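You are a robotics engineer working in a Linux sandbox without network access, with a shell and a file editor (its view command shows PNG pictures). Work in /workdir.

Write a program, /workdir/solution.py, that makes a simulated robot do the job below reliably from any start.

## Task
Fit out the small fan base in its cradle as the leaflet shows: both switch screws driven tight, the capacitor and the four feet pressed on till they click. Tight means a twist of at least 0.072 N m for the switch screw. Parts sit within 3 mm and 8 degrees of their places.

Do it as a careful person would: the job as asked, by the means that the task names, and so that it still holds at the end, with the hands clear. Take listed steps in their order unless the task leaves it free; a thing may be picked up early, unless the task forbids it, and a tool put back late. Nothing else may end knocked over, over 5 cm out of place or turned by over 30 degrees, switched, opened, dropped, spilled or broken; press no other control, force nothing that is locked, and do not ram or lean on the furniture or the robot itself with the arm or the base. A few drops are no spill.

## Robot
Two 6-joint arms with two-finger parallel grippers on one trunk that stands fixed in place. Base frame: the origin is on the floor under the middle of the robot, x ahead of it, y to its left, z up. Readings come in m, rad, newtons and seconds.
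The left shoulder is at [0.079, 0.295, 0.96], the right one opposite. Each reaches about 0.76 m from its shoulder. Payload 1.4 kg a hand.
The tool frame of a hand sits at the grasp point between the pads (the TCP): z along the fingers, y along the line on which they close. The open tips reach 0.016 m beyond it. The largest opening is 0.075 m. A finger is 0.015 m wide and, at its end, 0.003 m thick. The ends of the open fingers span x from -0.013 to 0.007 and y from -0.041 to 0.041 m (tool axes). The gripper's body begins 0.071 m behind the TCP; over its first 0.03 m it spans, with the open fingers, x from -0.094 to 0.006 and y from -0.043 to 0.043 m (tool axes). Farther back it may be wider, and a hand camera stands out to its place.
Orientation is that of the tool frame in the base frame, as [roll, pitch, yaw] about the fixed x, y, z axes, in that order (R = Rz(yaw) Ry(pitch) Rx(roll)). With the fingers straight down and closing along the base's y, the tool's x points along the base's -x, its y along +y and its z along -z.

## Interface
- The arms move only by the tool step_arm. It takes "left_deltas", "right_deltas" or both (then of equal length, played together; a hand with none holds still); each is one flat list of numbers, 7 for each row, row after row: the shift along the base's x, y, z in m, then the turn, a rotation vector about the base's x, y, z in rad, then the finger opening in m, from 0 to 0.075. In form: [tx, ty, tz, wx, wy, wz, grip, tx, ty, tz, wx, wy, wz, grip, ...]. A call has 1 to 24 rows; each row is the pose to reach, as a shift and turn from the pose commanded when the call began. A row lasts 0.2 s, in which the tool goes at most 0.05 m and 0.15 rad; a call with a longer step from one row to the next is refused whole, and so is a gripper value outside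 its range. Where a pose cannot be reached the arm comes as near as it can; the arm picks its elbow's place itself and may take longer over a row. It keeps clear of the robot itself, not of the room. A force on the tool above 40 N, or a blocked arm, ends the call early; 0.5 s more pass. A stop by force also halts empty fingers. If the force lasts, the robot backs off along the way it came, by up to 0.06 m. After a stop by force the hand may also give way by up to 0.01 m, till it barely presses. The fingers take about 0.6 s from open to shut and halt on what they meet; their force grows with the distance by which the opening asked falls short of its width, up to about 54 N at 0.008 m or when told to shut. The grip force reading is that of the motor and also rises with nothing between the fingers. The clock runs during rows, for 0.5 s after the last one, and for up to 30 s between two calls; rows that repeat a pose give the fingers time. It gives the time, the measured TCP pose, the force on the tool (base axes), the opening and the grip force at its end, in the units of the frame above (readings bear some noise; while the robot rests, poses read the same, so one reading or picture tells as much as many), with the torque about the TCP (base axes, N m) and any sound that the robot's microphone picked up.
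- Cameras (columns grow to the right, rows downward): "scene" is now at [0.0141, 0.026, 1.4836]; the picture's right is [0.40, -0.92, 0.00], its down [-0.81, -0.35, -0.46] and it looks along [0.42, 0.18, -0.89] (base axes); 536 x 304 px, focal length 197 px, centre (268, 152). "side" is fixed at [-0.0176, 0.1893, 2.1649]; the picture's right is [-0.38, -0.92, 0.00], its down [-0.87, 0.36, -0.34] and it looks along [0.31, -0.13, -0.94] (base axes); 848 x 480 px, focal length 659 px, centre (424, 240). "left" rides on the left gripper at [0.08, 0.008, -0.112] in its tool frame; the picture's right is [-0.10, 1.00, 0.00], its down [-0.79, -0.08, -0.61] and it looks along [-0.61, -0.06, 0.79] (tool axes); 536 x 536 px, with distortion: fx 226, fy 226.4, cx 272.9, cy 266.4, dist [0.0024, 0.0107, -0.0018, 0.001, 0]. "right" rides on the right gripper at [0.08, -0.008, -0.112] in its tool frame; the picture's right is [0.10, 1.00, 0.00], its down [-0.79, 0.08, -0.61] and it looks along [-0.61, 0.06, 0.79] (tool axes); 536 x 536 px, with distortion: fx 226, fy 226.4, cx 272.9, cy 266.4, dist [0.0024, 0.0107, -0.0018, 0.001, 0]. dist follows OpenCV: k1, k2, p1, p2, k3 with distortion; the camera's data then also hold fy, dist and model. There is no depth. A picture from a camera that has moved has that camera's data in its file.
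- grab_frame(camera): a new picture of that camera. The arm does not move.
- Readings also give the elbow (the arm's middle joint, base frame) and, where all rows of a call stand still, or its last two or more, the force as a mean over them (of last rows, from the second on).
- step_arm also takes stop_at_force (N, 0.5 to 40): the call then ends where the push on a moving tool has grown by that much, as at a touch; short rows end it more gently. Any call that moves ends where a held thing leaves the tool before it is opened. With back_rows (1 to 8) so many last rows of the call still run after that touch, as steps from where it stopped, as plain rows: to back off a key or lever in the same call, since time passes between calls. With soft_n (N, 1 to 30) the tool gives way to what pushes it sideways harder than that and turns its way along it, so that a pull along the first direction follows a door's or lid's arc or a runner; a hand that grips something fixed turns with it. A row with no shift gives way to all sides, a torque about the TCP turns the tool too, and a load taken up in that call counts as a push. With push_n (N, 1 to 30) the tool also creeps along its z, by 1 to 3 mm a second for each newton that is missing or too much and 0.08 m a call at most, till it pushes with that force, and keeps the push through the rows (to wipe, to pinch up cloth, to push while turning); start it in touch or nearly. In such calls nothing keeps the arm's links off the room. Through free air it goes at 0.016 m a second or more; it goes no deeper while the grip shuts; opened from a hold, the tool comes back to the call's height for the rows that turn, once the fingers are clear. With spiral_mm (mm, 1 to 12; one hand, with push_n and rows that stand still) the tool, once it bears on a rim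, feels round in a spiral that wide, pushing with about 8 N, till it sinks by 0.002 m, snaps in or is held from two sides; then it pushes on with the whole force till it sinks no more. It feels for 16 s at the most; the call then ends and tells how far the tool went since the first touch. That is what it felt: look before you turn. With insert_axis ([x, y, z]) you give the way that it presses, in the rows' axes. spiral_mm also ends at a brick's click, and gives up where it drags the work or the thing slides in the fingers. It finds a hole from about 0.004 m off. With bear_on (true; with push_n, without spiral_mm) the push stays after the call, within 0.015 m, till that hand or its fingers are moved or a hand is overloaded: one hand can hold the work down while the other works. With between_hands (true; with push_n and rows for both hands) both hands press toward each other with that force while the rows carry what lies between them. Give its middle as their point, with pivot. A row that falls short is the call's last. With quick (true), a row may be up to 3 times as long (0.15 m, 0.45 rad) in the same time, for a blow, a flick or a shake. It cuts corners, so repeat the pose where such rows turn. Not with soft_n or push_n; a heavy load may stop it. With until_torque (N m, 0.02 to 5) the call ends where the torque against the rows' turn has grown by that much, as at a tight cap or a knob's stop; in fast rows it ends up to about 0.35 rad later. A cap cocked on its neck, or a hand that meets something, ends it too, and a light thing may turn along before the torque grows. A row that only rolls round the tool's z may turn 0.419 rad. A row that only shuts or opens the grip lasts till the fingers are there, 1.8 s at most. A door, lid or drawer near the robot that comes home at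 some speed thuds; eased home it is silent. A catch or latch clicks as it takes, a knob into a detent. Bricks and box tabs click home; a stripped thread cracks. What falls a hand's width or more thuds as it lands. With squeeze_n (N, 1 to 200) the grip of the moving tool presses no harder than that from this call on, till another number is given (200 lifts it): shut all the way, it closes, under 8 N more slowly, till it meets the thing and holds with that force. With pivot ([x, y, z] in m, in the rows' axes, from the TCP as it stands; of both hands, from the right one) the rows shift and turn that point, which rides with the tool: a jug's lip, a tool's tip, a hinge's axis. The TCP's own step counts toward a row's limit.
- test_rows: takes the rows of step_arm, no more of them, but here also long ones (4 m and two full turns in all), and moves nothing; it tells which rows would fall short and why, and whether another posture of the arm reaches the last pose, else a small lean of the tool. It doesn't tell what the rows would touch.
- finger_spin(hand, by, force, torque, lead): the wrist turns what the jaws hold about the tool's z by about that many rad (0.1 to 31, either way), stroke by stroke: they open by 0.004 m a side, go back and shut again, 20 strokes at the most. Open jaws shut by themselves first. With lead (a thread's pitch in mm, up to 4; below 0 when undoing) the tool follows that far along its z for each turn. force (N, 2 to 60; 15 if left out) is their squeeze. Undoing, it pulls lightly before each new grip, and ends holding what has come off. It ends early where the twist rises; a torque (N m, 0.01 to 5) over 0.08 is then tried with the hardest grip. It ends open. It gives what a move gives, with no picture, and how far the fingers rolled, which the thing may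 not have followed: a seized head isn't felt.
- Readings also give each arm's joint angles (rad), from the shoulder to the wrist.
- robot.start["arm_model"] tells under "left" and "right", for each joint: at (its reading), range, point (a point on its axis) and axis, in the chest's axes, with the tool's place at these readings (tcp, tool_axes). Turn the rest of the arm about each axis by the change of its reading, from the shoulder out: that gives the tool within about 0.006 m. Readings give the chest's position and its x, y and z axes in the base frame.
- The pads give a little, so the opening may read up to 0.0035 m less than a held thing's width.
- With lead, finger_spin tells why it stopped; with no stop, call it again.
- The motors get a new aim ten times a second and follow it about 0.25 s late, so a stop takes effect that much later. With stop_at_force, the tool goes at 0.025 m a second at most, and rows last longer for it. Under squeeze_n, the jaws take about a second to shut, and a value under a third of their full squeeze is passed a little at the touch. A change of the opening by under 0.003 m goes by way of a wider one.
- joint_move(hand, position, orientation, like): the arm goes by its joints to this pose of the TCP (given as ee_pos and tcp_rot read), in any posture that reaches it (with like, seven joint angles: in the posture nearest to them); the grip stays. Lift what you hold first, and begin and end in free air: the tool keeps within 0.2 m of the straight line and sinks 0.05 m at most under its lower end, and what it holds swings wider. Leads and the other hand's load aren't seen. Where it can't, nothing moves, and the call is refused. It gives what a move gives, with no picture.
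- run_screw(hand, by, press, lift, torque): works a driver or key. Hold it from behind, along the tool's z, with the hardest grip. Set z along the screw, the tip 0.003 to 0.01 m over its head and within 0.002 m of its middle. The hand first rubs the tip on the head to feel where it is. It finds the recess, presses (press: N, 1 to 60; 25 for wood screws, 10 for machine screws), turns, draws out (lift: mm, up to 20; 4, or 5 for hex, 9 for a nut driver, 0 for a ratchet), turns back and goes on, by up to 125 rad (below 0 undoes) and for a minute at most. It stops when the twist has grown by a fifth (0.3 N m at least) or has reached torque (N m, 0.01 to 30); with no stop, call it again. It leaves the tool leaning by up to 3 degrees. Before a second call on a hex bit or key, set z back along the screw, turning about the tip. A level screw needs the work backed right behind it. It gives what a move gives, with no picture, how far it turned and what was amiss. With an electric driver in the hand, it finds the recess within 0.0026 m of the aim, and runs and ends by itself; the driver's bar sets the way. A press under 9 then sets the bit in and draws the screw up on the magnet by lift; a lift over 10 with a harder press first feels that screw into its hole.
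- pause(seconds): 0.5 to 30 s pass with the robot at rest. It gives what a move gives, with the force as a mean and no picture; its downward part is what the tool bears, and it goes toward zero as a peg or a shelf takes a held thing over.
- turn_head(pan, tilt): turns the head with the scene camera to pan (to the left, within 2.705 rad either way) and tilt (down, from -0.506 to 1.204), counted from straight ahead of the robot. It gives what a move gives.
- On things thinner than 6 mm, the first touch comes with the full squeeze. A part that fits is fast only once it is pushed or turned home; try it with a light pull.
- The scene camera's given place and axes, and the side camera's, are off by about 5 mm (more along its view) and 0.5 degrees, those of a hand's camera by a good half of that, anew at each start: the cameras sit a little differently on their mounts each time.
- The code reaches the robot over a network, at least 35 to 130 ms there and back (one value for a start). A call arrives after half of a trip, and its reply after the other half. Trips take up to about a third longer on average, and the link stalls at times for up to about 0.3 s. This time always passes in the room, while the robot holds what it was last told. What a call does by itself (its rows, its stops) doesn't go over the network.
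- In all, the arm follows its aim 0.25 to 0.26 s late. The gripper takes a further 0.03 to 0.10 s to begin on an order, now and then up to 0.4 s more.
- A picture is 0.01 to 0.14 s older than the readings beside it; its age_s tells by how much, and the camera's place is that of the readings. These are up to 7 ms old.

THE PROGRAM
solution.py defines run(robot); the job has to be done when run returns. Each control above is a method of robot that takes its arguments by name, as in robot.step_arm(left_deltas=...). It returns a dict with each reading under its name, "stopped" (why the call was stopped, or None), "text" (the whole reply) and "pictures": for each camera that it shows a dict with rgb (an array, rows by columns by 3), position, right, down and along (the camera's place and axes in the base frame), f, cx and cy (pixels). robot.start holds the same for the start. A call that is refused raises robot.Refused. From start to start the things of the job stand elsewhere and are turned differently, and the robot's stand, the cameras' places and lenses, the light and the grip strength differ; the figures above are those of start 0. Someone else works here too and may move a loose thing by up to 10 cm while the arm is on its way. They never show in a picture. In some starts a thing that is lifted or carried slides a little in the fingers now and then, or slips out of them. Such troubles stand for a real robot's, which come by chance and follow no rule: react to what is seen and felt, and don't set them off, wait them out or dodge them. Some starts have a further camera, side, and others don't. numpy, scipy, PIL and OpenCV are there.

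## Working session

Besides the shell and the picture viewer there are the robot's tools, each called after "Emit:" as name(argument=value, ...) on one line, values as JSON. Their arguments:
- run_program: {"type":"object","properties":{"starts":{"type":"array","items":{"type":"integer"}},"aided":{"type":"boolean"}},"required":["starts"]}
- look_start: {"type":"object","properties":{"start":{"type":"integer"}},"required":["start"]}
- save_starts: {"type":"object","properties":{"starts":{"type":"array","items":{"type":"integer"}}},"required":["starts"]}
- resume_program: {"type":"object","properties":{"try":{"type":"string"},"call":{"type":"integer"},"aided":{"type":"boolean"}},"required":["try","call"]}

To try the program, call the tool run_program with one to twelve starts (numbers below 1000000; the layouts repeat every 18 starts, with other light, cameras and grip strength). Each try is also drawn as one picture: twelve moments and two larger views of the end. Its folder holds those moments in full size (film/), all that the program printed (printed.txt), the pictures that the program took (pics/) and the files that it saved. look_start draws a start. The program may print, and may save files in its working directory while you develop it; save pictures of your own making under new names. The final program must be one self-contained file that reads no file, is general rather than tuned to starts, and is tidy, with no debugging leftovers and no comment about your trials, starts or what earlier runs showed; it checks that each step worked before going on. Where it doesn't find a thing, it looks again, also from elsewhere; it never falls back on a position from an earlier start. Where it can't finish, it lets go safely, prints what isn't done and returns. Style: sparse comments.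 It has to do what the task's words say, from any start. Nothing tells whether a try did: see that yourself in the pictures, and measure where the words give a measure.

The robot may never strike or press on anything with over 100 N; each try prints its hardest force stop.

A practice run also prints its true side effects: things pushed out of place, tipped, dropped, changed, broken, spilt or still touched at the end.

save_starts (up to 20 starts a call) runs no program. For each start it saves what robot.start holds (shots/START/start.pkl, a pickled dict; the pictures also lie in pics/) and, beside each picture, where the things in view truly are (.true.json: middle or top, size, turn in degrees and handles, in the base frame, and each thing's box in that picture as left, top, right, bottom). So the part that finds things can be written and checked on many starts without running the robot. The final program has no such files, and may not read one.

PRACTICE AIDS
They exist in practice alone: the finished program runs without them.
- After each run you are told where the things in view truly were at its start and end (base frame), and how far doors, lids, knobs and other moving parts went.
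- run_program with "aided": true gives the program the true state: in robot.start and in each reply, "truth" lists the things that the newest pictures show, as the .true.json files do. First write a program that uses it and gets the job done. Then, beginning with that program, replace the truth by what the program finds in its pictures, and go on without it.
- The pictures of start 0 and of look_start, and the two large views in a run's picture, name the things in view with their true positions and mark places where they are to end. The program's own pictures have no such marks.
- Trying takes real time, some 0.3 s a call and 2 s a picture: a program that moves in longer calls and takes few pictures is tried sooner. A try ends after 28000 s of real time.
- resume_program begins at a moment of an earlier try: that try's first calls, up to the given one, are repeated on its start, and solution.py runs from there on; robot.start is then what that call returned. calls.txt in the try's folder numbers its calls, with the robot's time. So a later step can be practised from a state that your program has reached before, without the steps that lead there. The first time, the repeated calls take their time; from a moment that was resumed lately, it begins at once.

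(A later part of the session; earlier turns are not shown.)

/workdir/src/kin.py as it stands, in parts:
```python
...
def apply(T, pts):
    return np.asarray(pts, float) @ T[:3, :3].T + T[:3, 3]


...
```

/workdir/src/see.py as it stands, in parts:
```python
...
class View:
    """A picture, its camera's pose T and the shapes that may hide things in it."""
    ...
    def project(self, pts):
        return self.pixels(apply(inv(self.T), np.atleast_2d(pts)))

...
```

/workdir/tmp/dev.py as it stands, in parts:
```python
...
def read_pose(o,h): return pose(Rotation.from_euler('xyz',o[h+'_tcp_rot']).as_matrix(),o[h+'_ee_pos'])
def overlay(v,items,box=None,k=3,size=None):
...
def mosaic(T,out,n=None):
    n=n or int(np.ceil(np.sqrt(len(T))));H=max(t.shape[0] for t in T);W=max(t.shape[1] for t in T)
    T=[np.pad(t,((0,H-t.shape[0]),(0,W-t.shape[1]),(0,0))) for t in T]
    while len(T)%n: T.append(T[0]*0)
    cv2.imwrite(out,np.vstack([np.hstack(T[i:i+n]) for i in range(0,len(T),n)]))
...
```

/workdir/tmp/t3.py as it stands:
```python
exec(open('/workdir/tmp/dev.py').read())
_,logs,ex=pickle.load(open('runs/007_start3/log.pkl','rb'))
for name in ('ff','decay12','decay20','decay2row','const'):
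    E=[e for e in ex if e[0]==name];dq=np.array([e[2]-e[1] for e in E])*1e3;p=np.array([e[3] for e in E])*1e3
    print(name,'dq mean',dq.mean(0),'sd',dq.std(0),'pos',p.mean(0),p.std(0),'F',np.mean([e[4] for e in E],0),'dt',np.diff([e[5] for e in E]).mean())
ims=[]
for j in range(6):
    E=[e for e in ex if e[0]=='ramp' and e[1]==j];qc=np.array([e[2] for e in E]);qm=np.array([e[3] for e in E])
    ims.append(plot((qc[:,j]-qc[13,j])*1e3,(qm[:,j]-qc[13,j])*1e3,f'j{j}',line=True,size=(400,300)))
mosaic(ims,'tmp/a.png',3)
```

View /workdir/tmp/a.png

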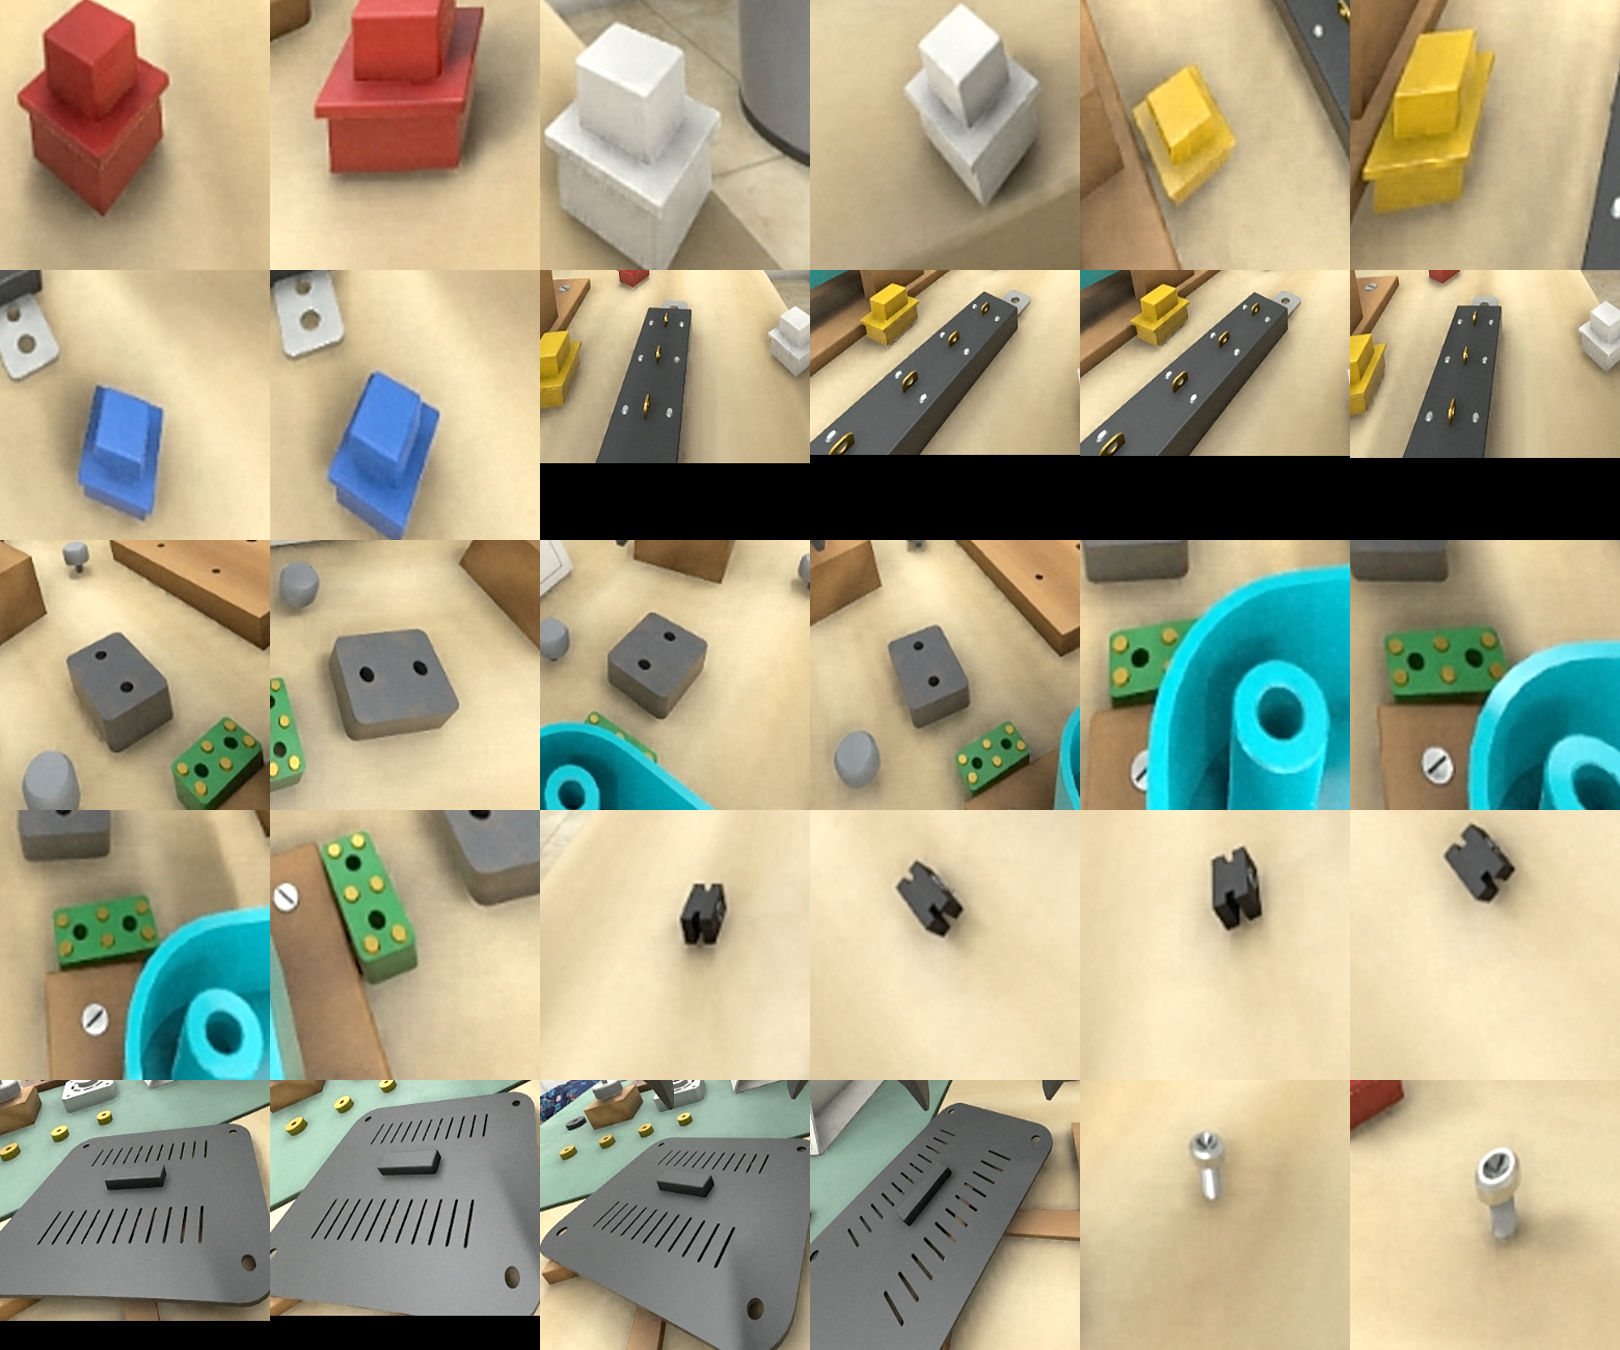

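View /workdir/tmp/b.png

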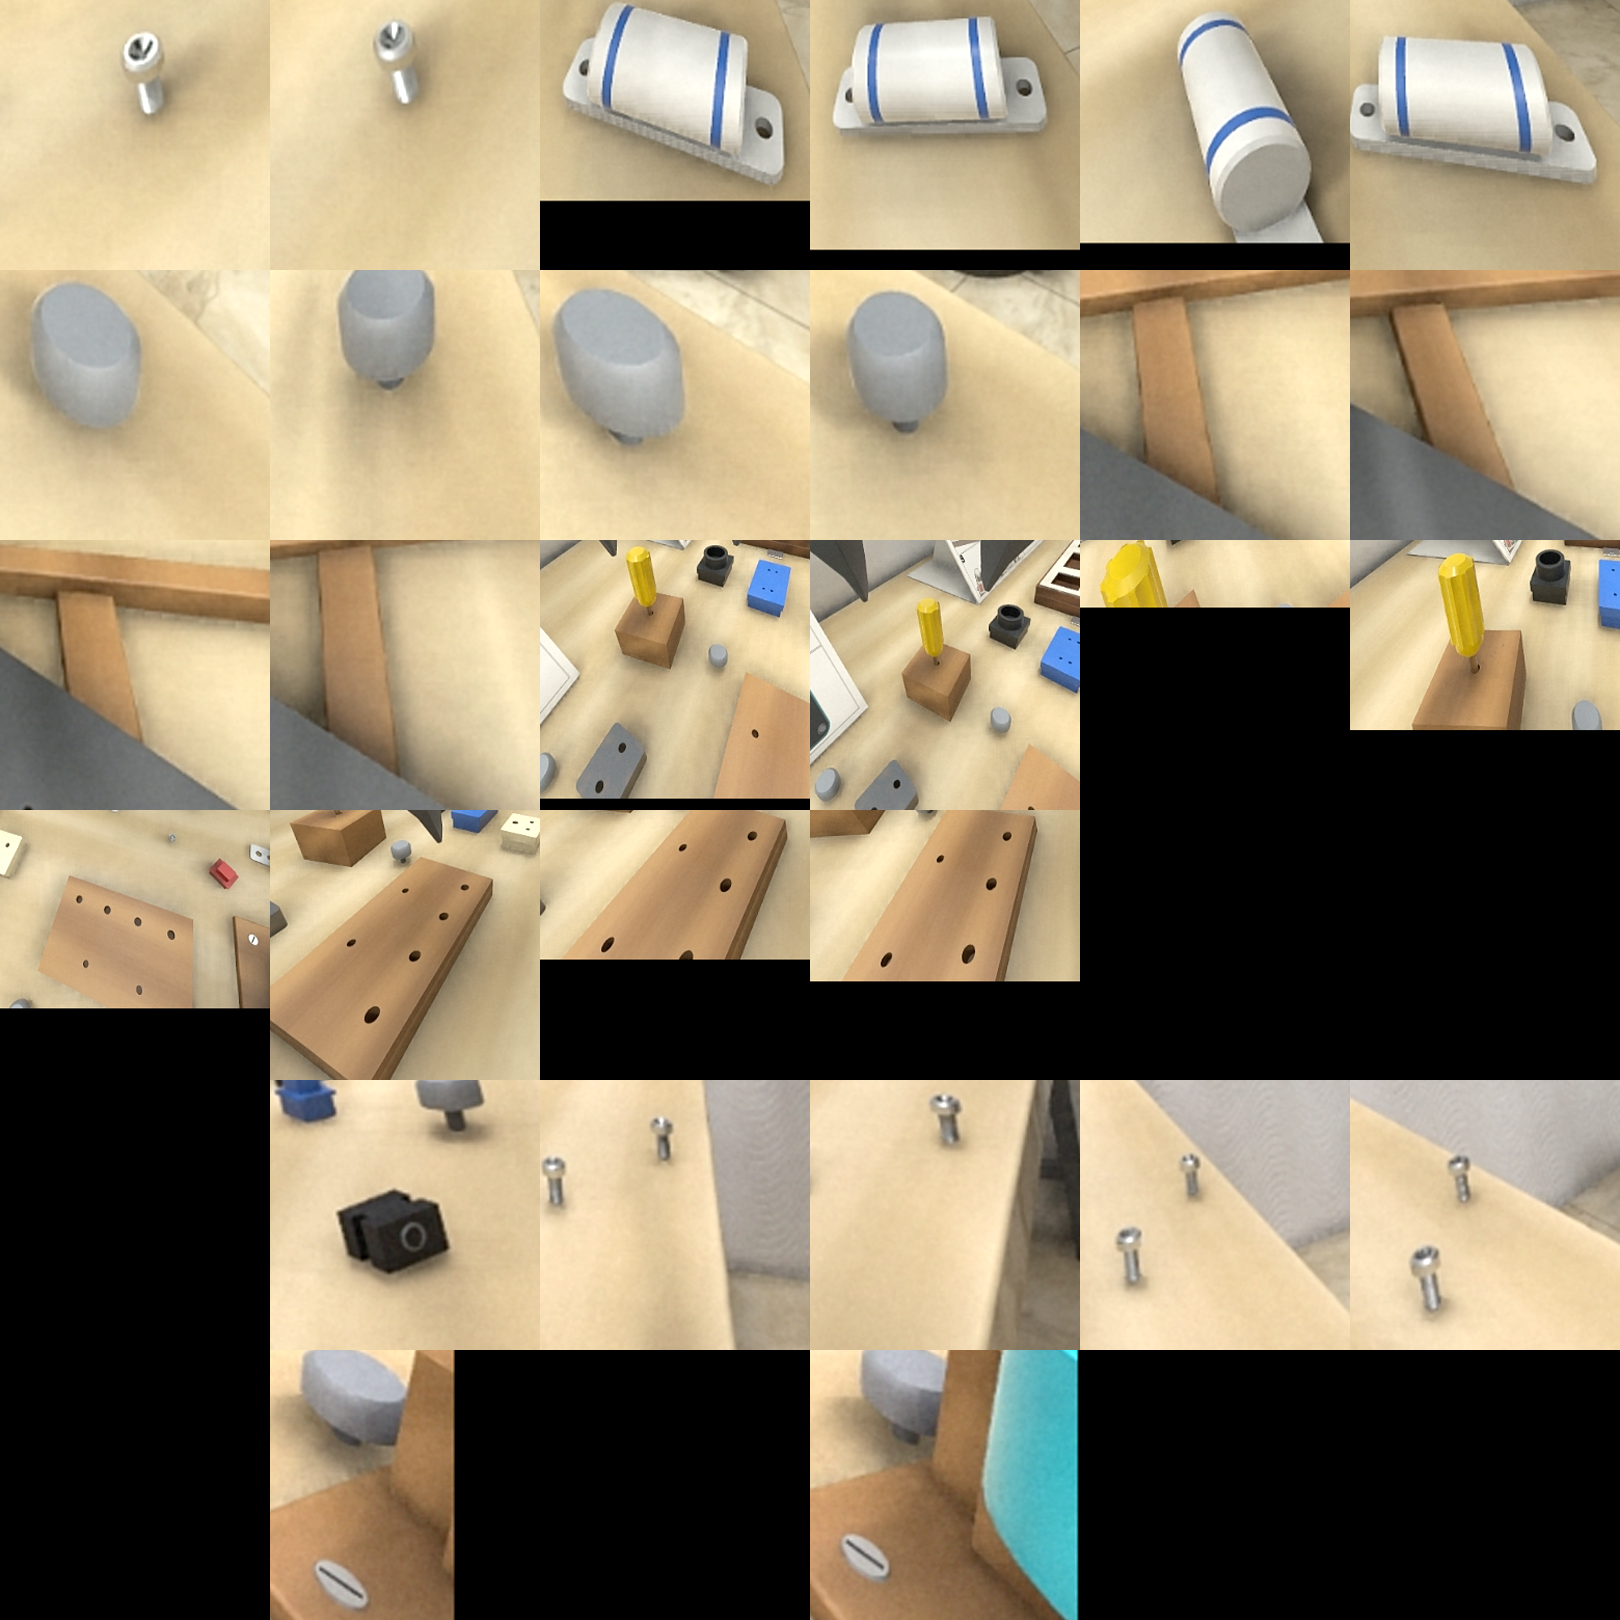

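View /workdir/tmp/c.png

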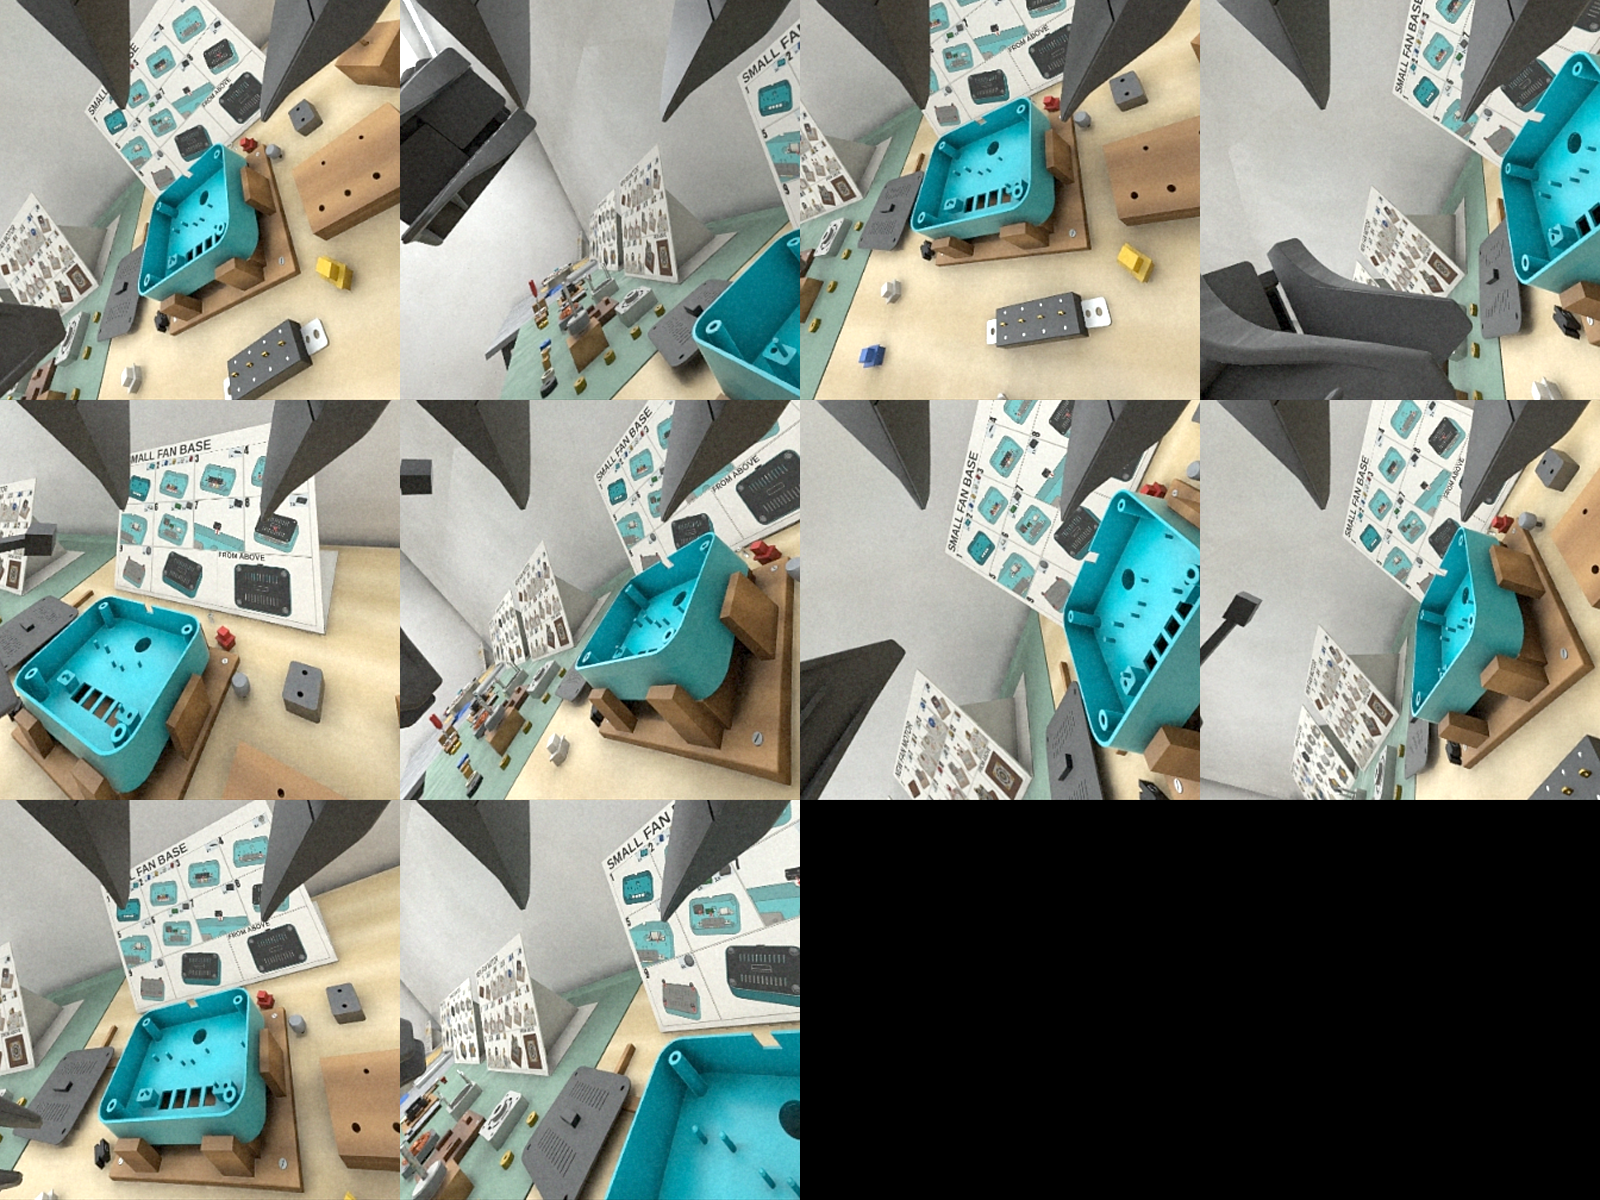

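Emit:
run_program(starts=[3])

```text
start 3: the program ran to its end; ended at 357 s after 244 calls; force stops 0; side effects: none; picture: runs/007_start3/film.png
truly, at the start (base frame, m): red piano key middle [0.298, 0.251, 0.753], turned 95.0 degrees; white piano key middle [0.307, 0.197, 0.753], turned -82.0 degrees; yellow piano key middle [0.325, -0.027, 0.753], turned -177.0 degrees; blue piano key middle [0.32, 0.146, 0.753], turned 89.0 degrees; piano switch middle [0.392, 0.007, 0.751], turned -81.0 degrees; ballast weight middle [0.599, -0.039, 0.749], turned -23.0 degrees; terminal block middle [0.38, -0.174, 0.747], turned 23.0 degrees; cord grommet middle [0.317, 0.407, 0.748], turned -38.0 degrees; vented base plate middle [0.493, 0.448, 0.755], turned 123.0 degrees; switch screw middle [0.324, -0.189, 0.748], turned 158.0 degrees; switch screw middle [0.542, -0.041, 0.748], turned -126.0 degrees; run capacitor middle [0.333, -0.114, 0.753], turned -46.0 degrees; push-in foot middle [0.618, 0.076, 0.752], turned 57.0 degrees; push-in foot middle [0.607, -0.105, 0.752], turned -174.0 degrees; push-in foot middle [0.318, 0.039, 0.752], turned -156.0 degrees; push-in foot middle [0.468, -0.194, 0.752], turned 149.0 degrees
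truly, at the end (base frame, m): red piano key middle [0.298, 0.251, 0.753], turned 95.0 degrees; white piano key middle [0.307, 0.197, 0.753], turned -82.0 degrees; yellow piano key middle [0.325, -0.027, 0.753], turned -177.0 degrees; blue piano key middle [0.32, 0.146, 0.753], turned 89.0 degrees; piano switch middle [0.392, 0.007, 0.751], turned -81.0 degrees; ballast weight middle [0.599, -0.039, 0.749], turned -23.0 degrees; terminal block middle [0.38, -0.174, 0.747], turned 23.0 degrees; cord grommet middle [0.317, 0.407, 0.748], turned -38.0 degrees; vented base plate middle [0.493, 0.448, 0.755], turned 123.0 degrees; switch screw middle [0.324, -0.189, 0.748], turned 158.0 degrees; switch screw middle [0.542, -0.041, 0.748], turned -126.0 degrees; run capacitor middle [0.333, -0.114, 0.753], turned -46.0 degrees; push-in foot middle [0.618, 0.076, 0.752], turned 57.0 degrees; push-in foot middle [0.607, -0.105, 0.752], turned -174.0 degrees; push-in foot middle [0.318, 0.039, 0.752], turned -156.0 degrees; push-in foot middle [0.468, -0.194, 0.752], turned 149.0 degrees
```

```bash
cd /workdir; sed -i 's/006_start3/007_start3/' tmp/t3.py; python3 tmp/t3.py; cat > tmp/t4.py <<'E'
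exec(open('/workdir/tmp/dev.py').read())
_,logs,_=pickle.load(open(f'runs/006_start16/log.pkl','rb'))
ims=[]
for e in logs['right']:
    if e[0]=='snap':
        v=View(e[1]);c=v.project(apply(read_pose(e[2],'left'),(-0.02,0,-0.03)))[0];r=130
        ims.append(overlay(v,[],[int(c[0])-r,int(c[1])-r,int(c[0])+r,int(c[1])+r],size=380))
mosaic(ims,'tmp/c.png',4)
E
python3 tmp/t4.py
```

```text
ff dq mean [-0.75  8.96 -5.09  5.68 -0.81 -1.42] sd [5.57 5.81 7.19 4.43 3.84 2.57] pos [-0.6   0.53 -2.82] [2.34 2.46 3.02] F [ 1.41 -0.55 -0.34] dt 1.3555555555555556
decay12 dq mean [0.83 6.74 3.61 0.36 0.48 1.59] sd [2.   7.39 5.76 3.54 3.81 5.75] pos [-1.72  0.29 -4.11] [2.53 0.87 4.02] F [ 1.11 -0.57 -0.32] dt 3.2111111111111112
decay20 dq mean [ 1.19  9.45  2.77  1.13 -0.02 -0.88] sd [1.35 4.45 4.9  3.39 2.44 3.38] pos [-2.01  0.24 -5.08] [0.85 0.8  1.45] F [ 1.47 -0.91 -0.38] dt 5.322222222222222
decay2row dq mean [ 1.14  4.39  2.65  2.39 -0.57  1.31] sd [0.8  2.35 4.57 4.08 1.07 1.14] pos [-1.88  0.   -2.82] [0.51 0.44 0.81] F [-0.27  0.03 -0.59] dt 5.21111111111111
const dq mean [ 0.23  2.73  6.76 -0.76 -1.84 -1.52] sd [2.32 7.37 5.75 4.71 2.79 4.32] pos [-2.07  0.47 -3.12] [1.54 1.41 3.11] F [-0.11 -0.16 -0.39] dt 3.2333333333333325
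```

View /workdir/tmp/a.png

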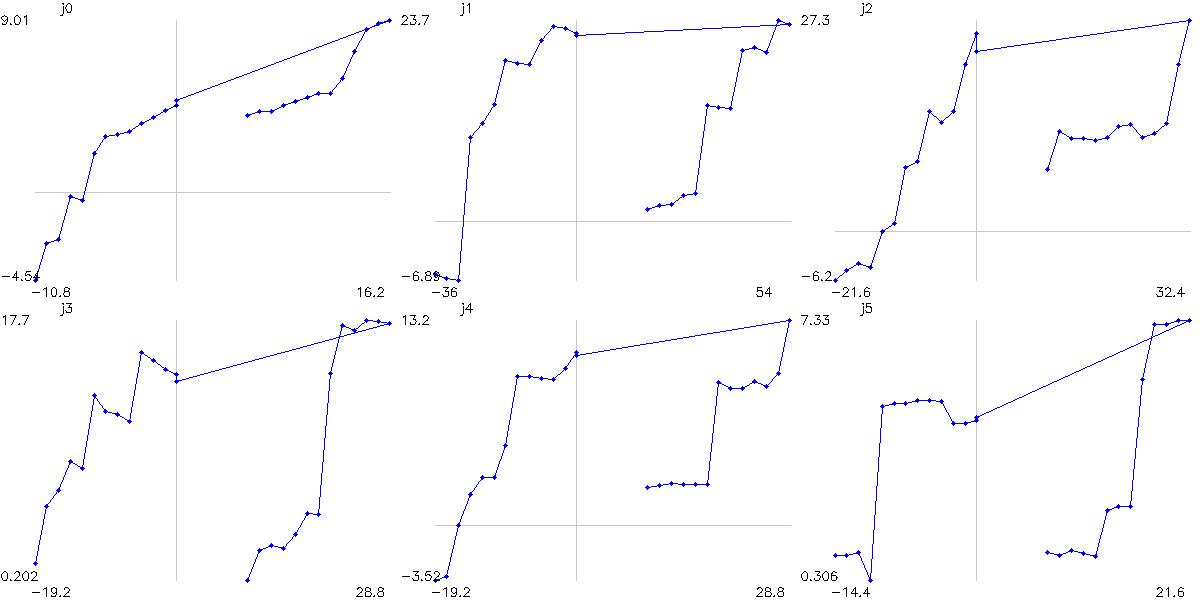

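View /workdir/tmp/c.png

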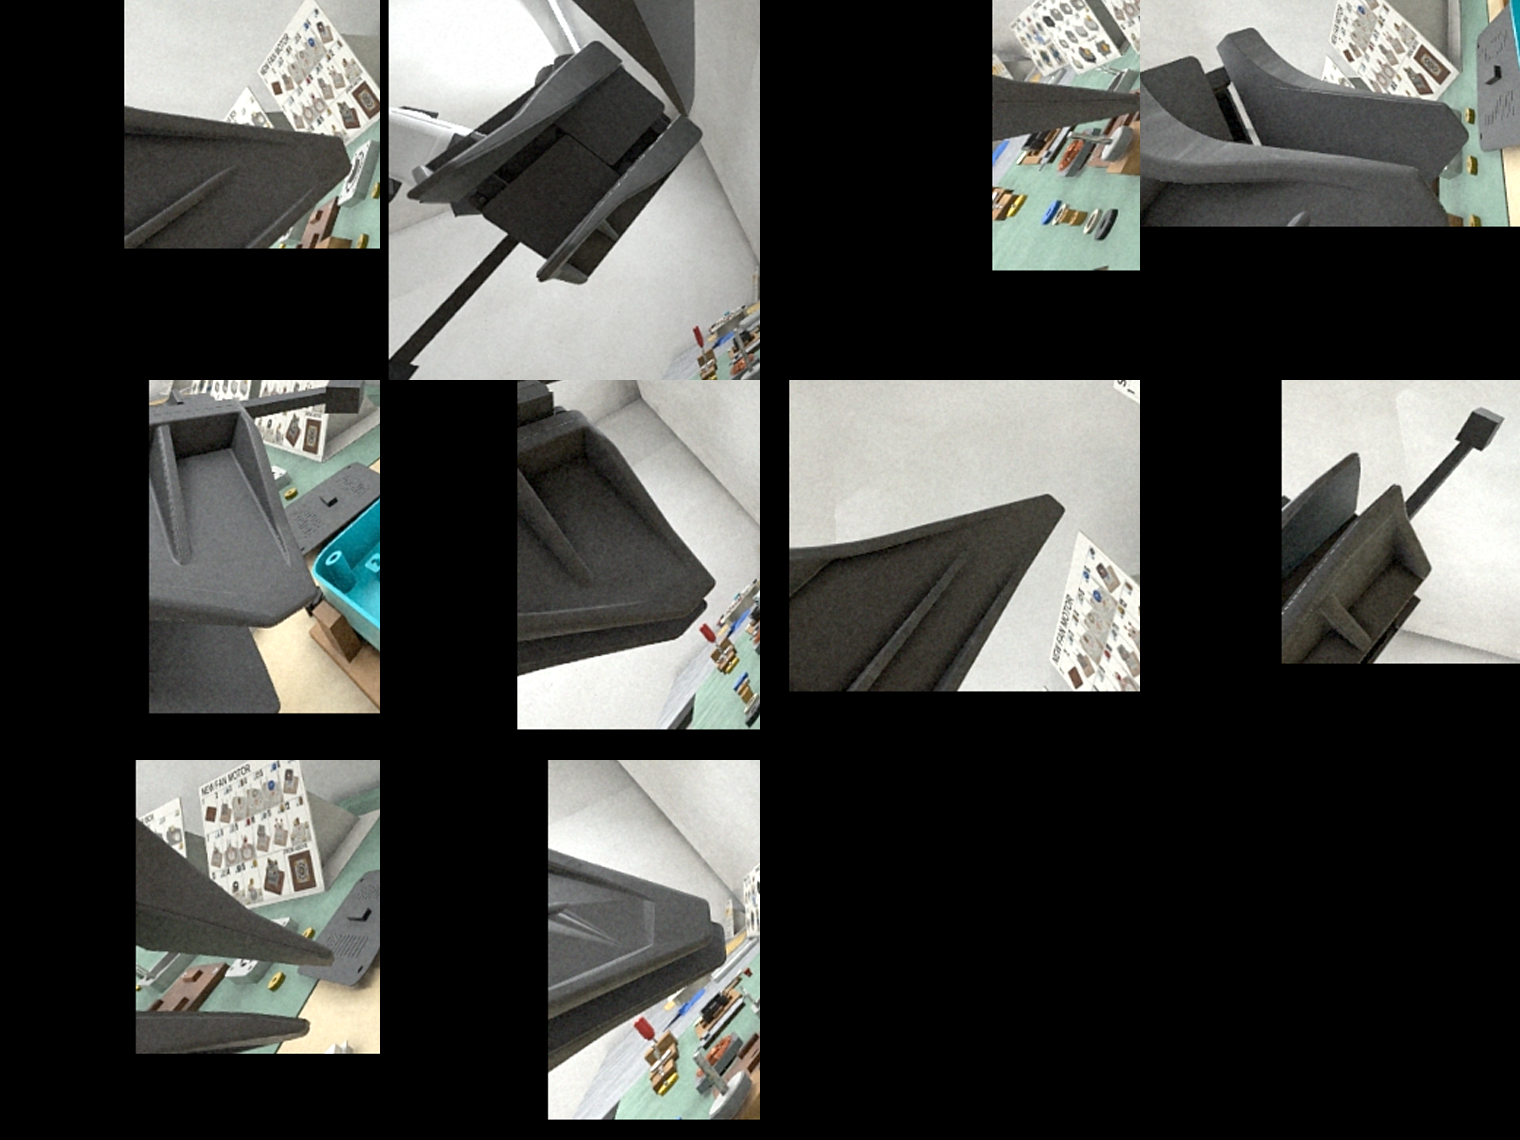

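```bash
cd /workdir && ls && wc -l src/*.py tmp/*.py && cat src/kin.py
```

```text
pics
runs
shots
solution.py
src
start0
tmp
   31 src/devarm.py
  118 src/kin.py
  156 src/see.py
   99 src/shape.py
    9 tmp/bp.py
   35 tmp/cal.py
   39 tmp/cal2.py
   13 tmp/crop.py
   67 tmp/dev.py
   89 tmp/e.py
   51 tmp/fitbase.py
   15 tmp/grid.py
   25 tmp/kin0.py
   23 tmp/t1.py
   18 tmp/t2.py
   10 tmp/t3.py
    8 tmp/t4.py
  806 total
import math
import numpy as np
import cv2
from scipy.optimize import least_squares
from scipy.spatial.transform import Rotation

EX, EY, EZ = np.eye(3)
HANDS = ('left', 'right')


def rot(v):
    return cv2.Rodrigues(np.asarray(v, float).reshape(3))[0]


def rotvec(R):
    return Rotation.from_matrix(R).as_rotvec()


def pose(R=None, p=(0, 0, 0)):
    T = np.eye(4)
    if R is not None:
        T[:3, :3] = R
    T[:3, 3] = p
    return T


def inv(T):
    return pose(T[:3, :3].T, -T[:3, :3].T @ T[:3, 3])


def apply(T, pts):
    return np.asarray(pts, float) @ T[:3, :3].T + T[:3, 3]


def unit(v):
    v = np.asarray(v, float)
    return v / (np.linalg.norm(v) + 1e-12)


def wrap(a, period=2 * math.pi):
    return (a + period / 2) % period - period / 2


def yaw_of(T):
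    return math.atan2(T[1, 0], T[0, 0])


def flat(x, y, z, yaw=0.0):
    return pose(rot(EZ * yaw), (x, y, z))


def shifted(T, d):
    return pose(T[:3, :3], T[:3, 3] + np.asarray(d, float))


def between(A, B, s):
    return pose(rot(s * rotvec(B[:3, :3] @ A[:3, :3].T)) @ A[:3, :3], A[:3, 3] + s * (B[:3, 3] - A[:3, 3]))


class Chain:
    """One arm's joints, unwound to their zero readings, in the base frame."""

    def __init__(self, start, hand):
        m = start['arm_model'][hand]
        keep = [0, 1, 3, 4, 5, 6]
        P = np.array(m['point'], float)[keep]
        A = np.array(m['axis'], float)[keep]
        T = pose(np.array(m['tool_axes'], float).T, m['tcp'])
        for i, a in enumerate(np.array(m['at'])[keep]):
            R = rot(-unit(A[i]) * a)
            M = pose(R, P[i] - R @ P[i])
            P[i + 1:], A[i + 1:], T = apply(M, P[i + 1:]), A[i + 1:] @ R.T, M @ T
        up = np.array([0, 0, round(start['chest position'][2], 3)])
        self.P, self.A = np.round(P, 3) + up, np.round(A)
        self.home = pose(np.round(T[:3, :3]), np.round(T[:3, 3], 4) + up)
        self.lo, self.hi = np.array(m['range'], float)[keep].T
        self.side = 1 if hand == 'left' else -1
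        self.wrist = np.array([self.P[3, 0], self.P[0, 1], self.P[4, 2]])
        self.wrist_in_tool = apply(inv(self.home), self.wrist)

    def frames(self, q):
        M, out = np.eye(4), []
        for p, a, x in zip(self.P, self.A, q):
            R = rot(a * x)
            M = M @ pose(R, p - R @ p)
            out.append(M)
        return out

    def fk(self, q):
        return self.frames(q)[-1] @ self.home

    def jacobian(self, q):
        F = self.frames(q)
        tip = (F[-1] @ self.home)[:3, 3]
        ax = np.array([M[:3, :3] @ a for M, a in zip(F, self.A)])
        at = np.array([apply(M, p) for M, p in zip(F, self.P)])
        return np.vstack([np.cross(ax, tip - at).T, ax.T])

    def ik(self, T):
        """Elbow-up joint angles for a tool pose, and the room left to the nearest limit (below 0: out of reach)."""
        W = apply(T, self.wrist_in_tool) - self.P[0]
        az = math.atan2(W[1], W[0])
        R = rot(-EZ * az) @ T[:3, :3]
        z = R[:, 2]
        pitch = math.atan2(z[0], z[2]) % (2 * math.pi)
        q5 = math.acos(max(-1, min(1, -self.side * z[1])))
        upper, fore = self.P[2] - self.P[1], self.P[3] - self.P[2]
        a, b, c = upper[2], math.hypot(fore[0], fore[2]), self.P[4, 2] - self.P[3, 2]
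        r = math.hypot(W[0], W[1]) - (self.P[1, 0] - self.P[0, 0]) - c * math.sin(pitch)
        h = W[2] + self.P[0, 2] - self.P[1, 2] - c * math.cos(pitch)
        d = math.hypot(r, h)
        bend = math.acos(max(-1, min(1, (d * d - a * a - b * b) / (2 * a * b))))
        q1 = math.atan2(r, h) - math.atan2(b * math.sin(bend), a + b * math.cos(bend))
        q3 = bend - math.atan2(fore[0], fore[2])
        S = (rot(EY * pitch) @ rot(self.A[4] * q5)).T @ R @ self.home[:3, :3].T
        q = np.array([az * self.A[0, 2], q1, q3, pitch - q1 - q3, q5, math.atan2(S[0, 2], S[0, 0])])
        room = min((q - self.lo).min(), (self.hi - q).min(), (a + b - d) * 20)
        return q, room
```

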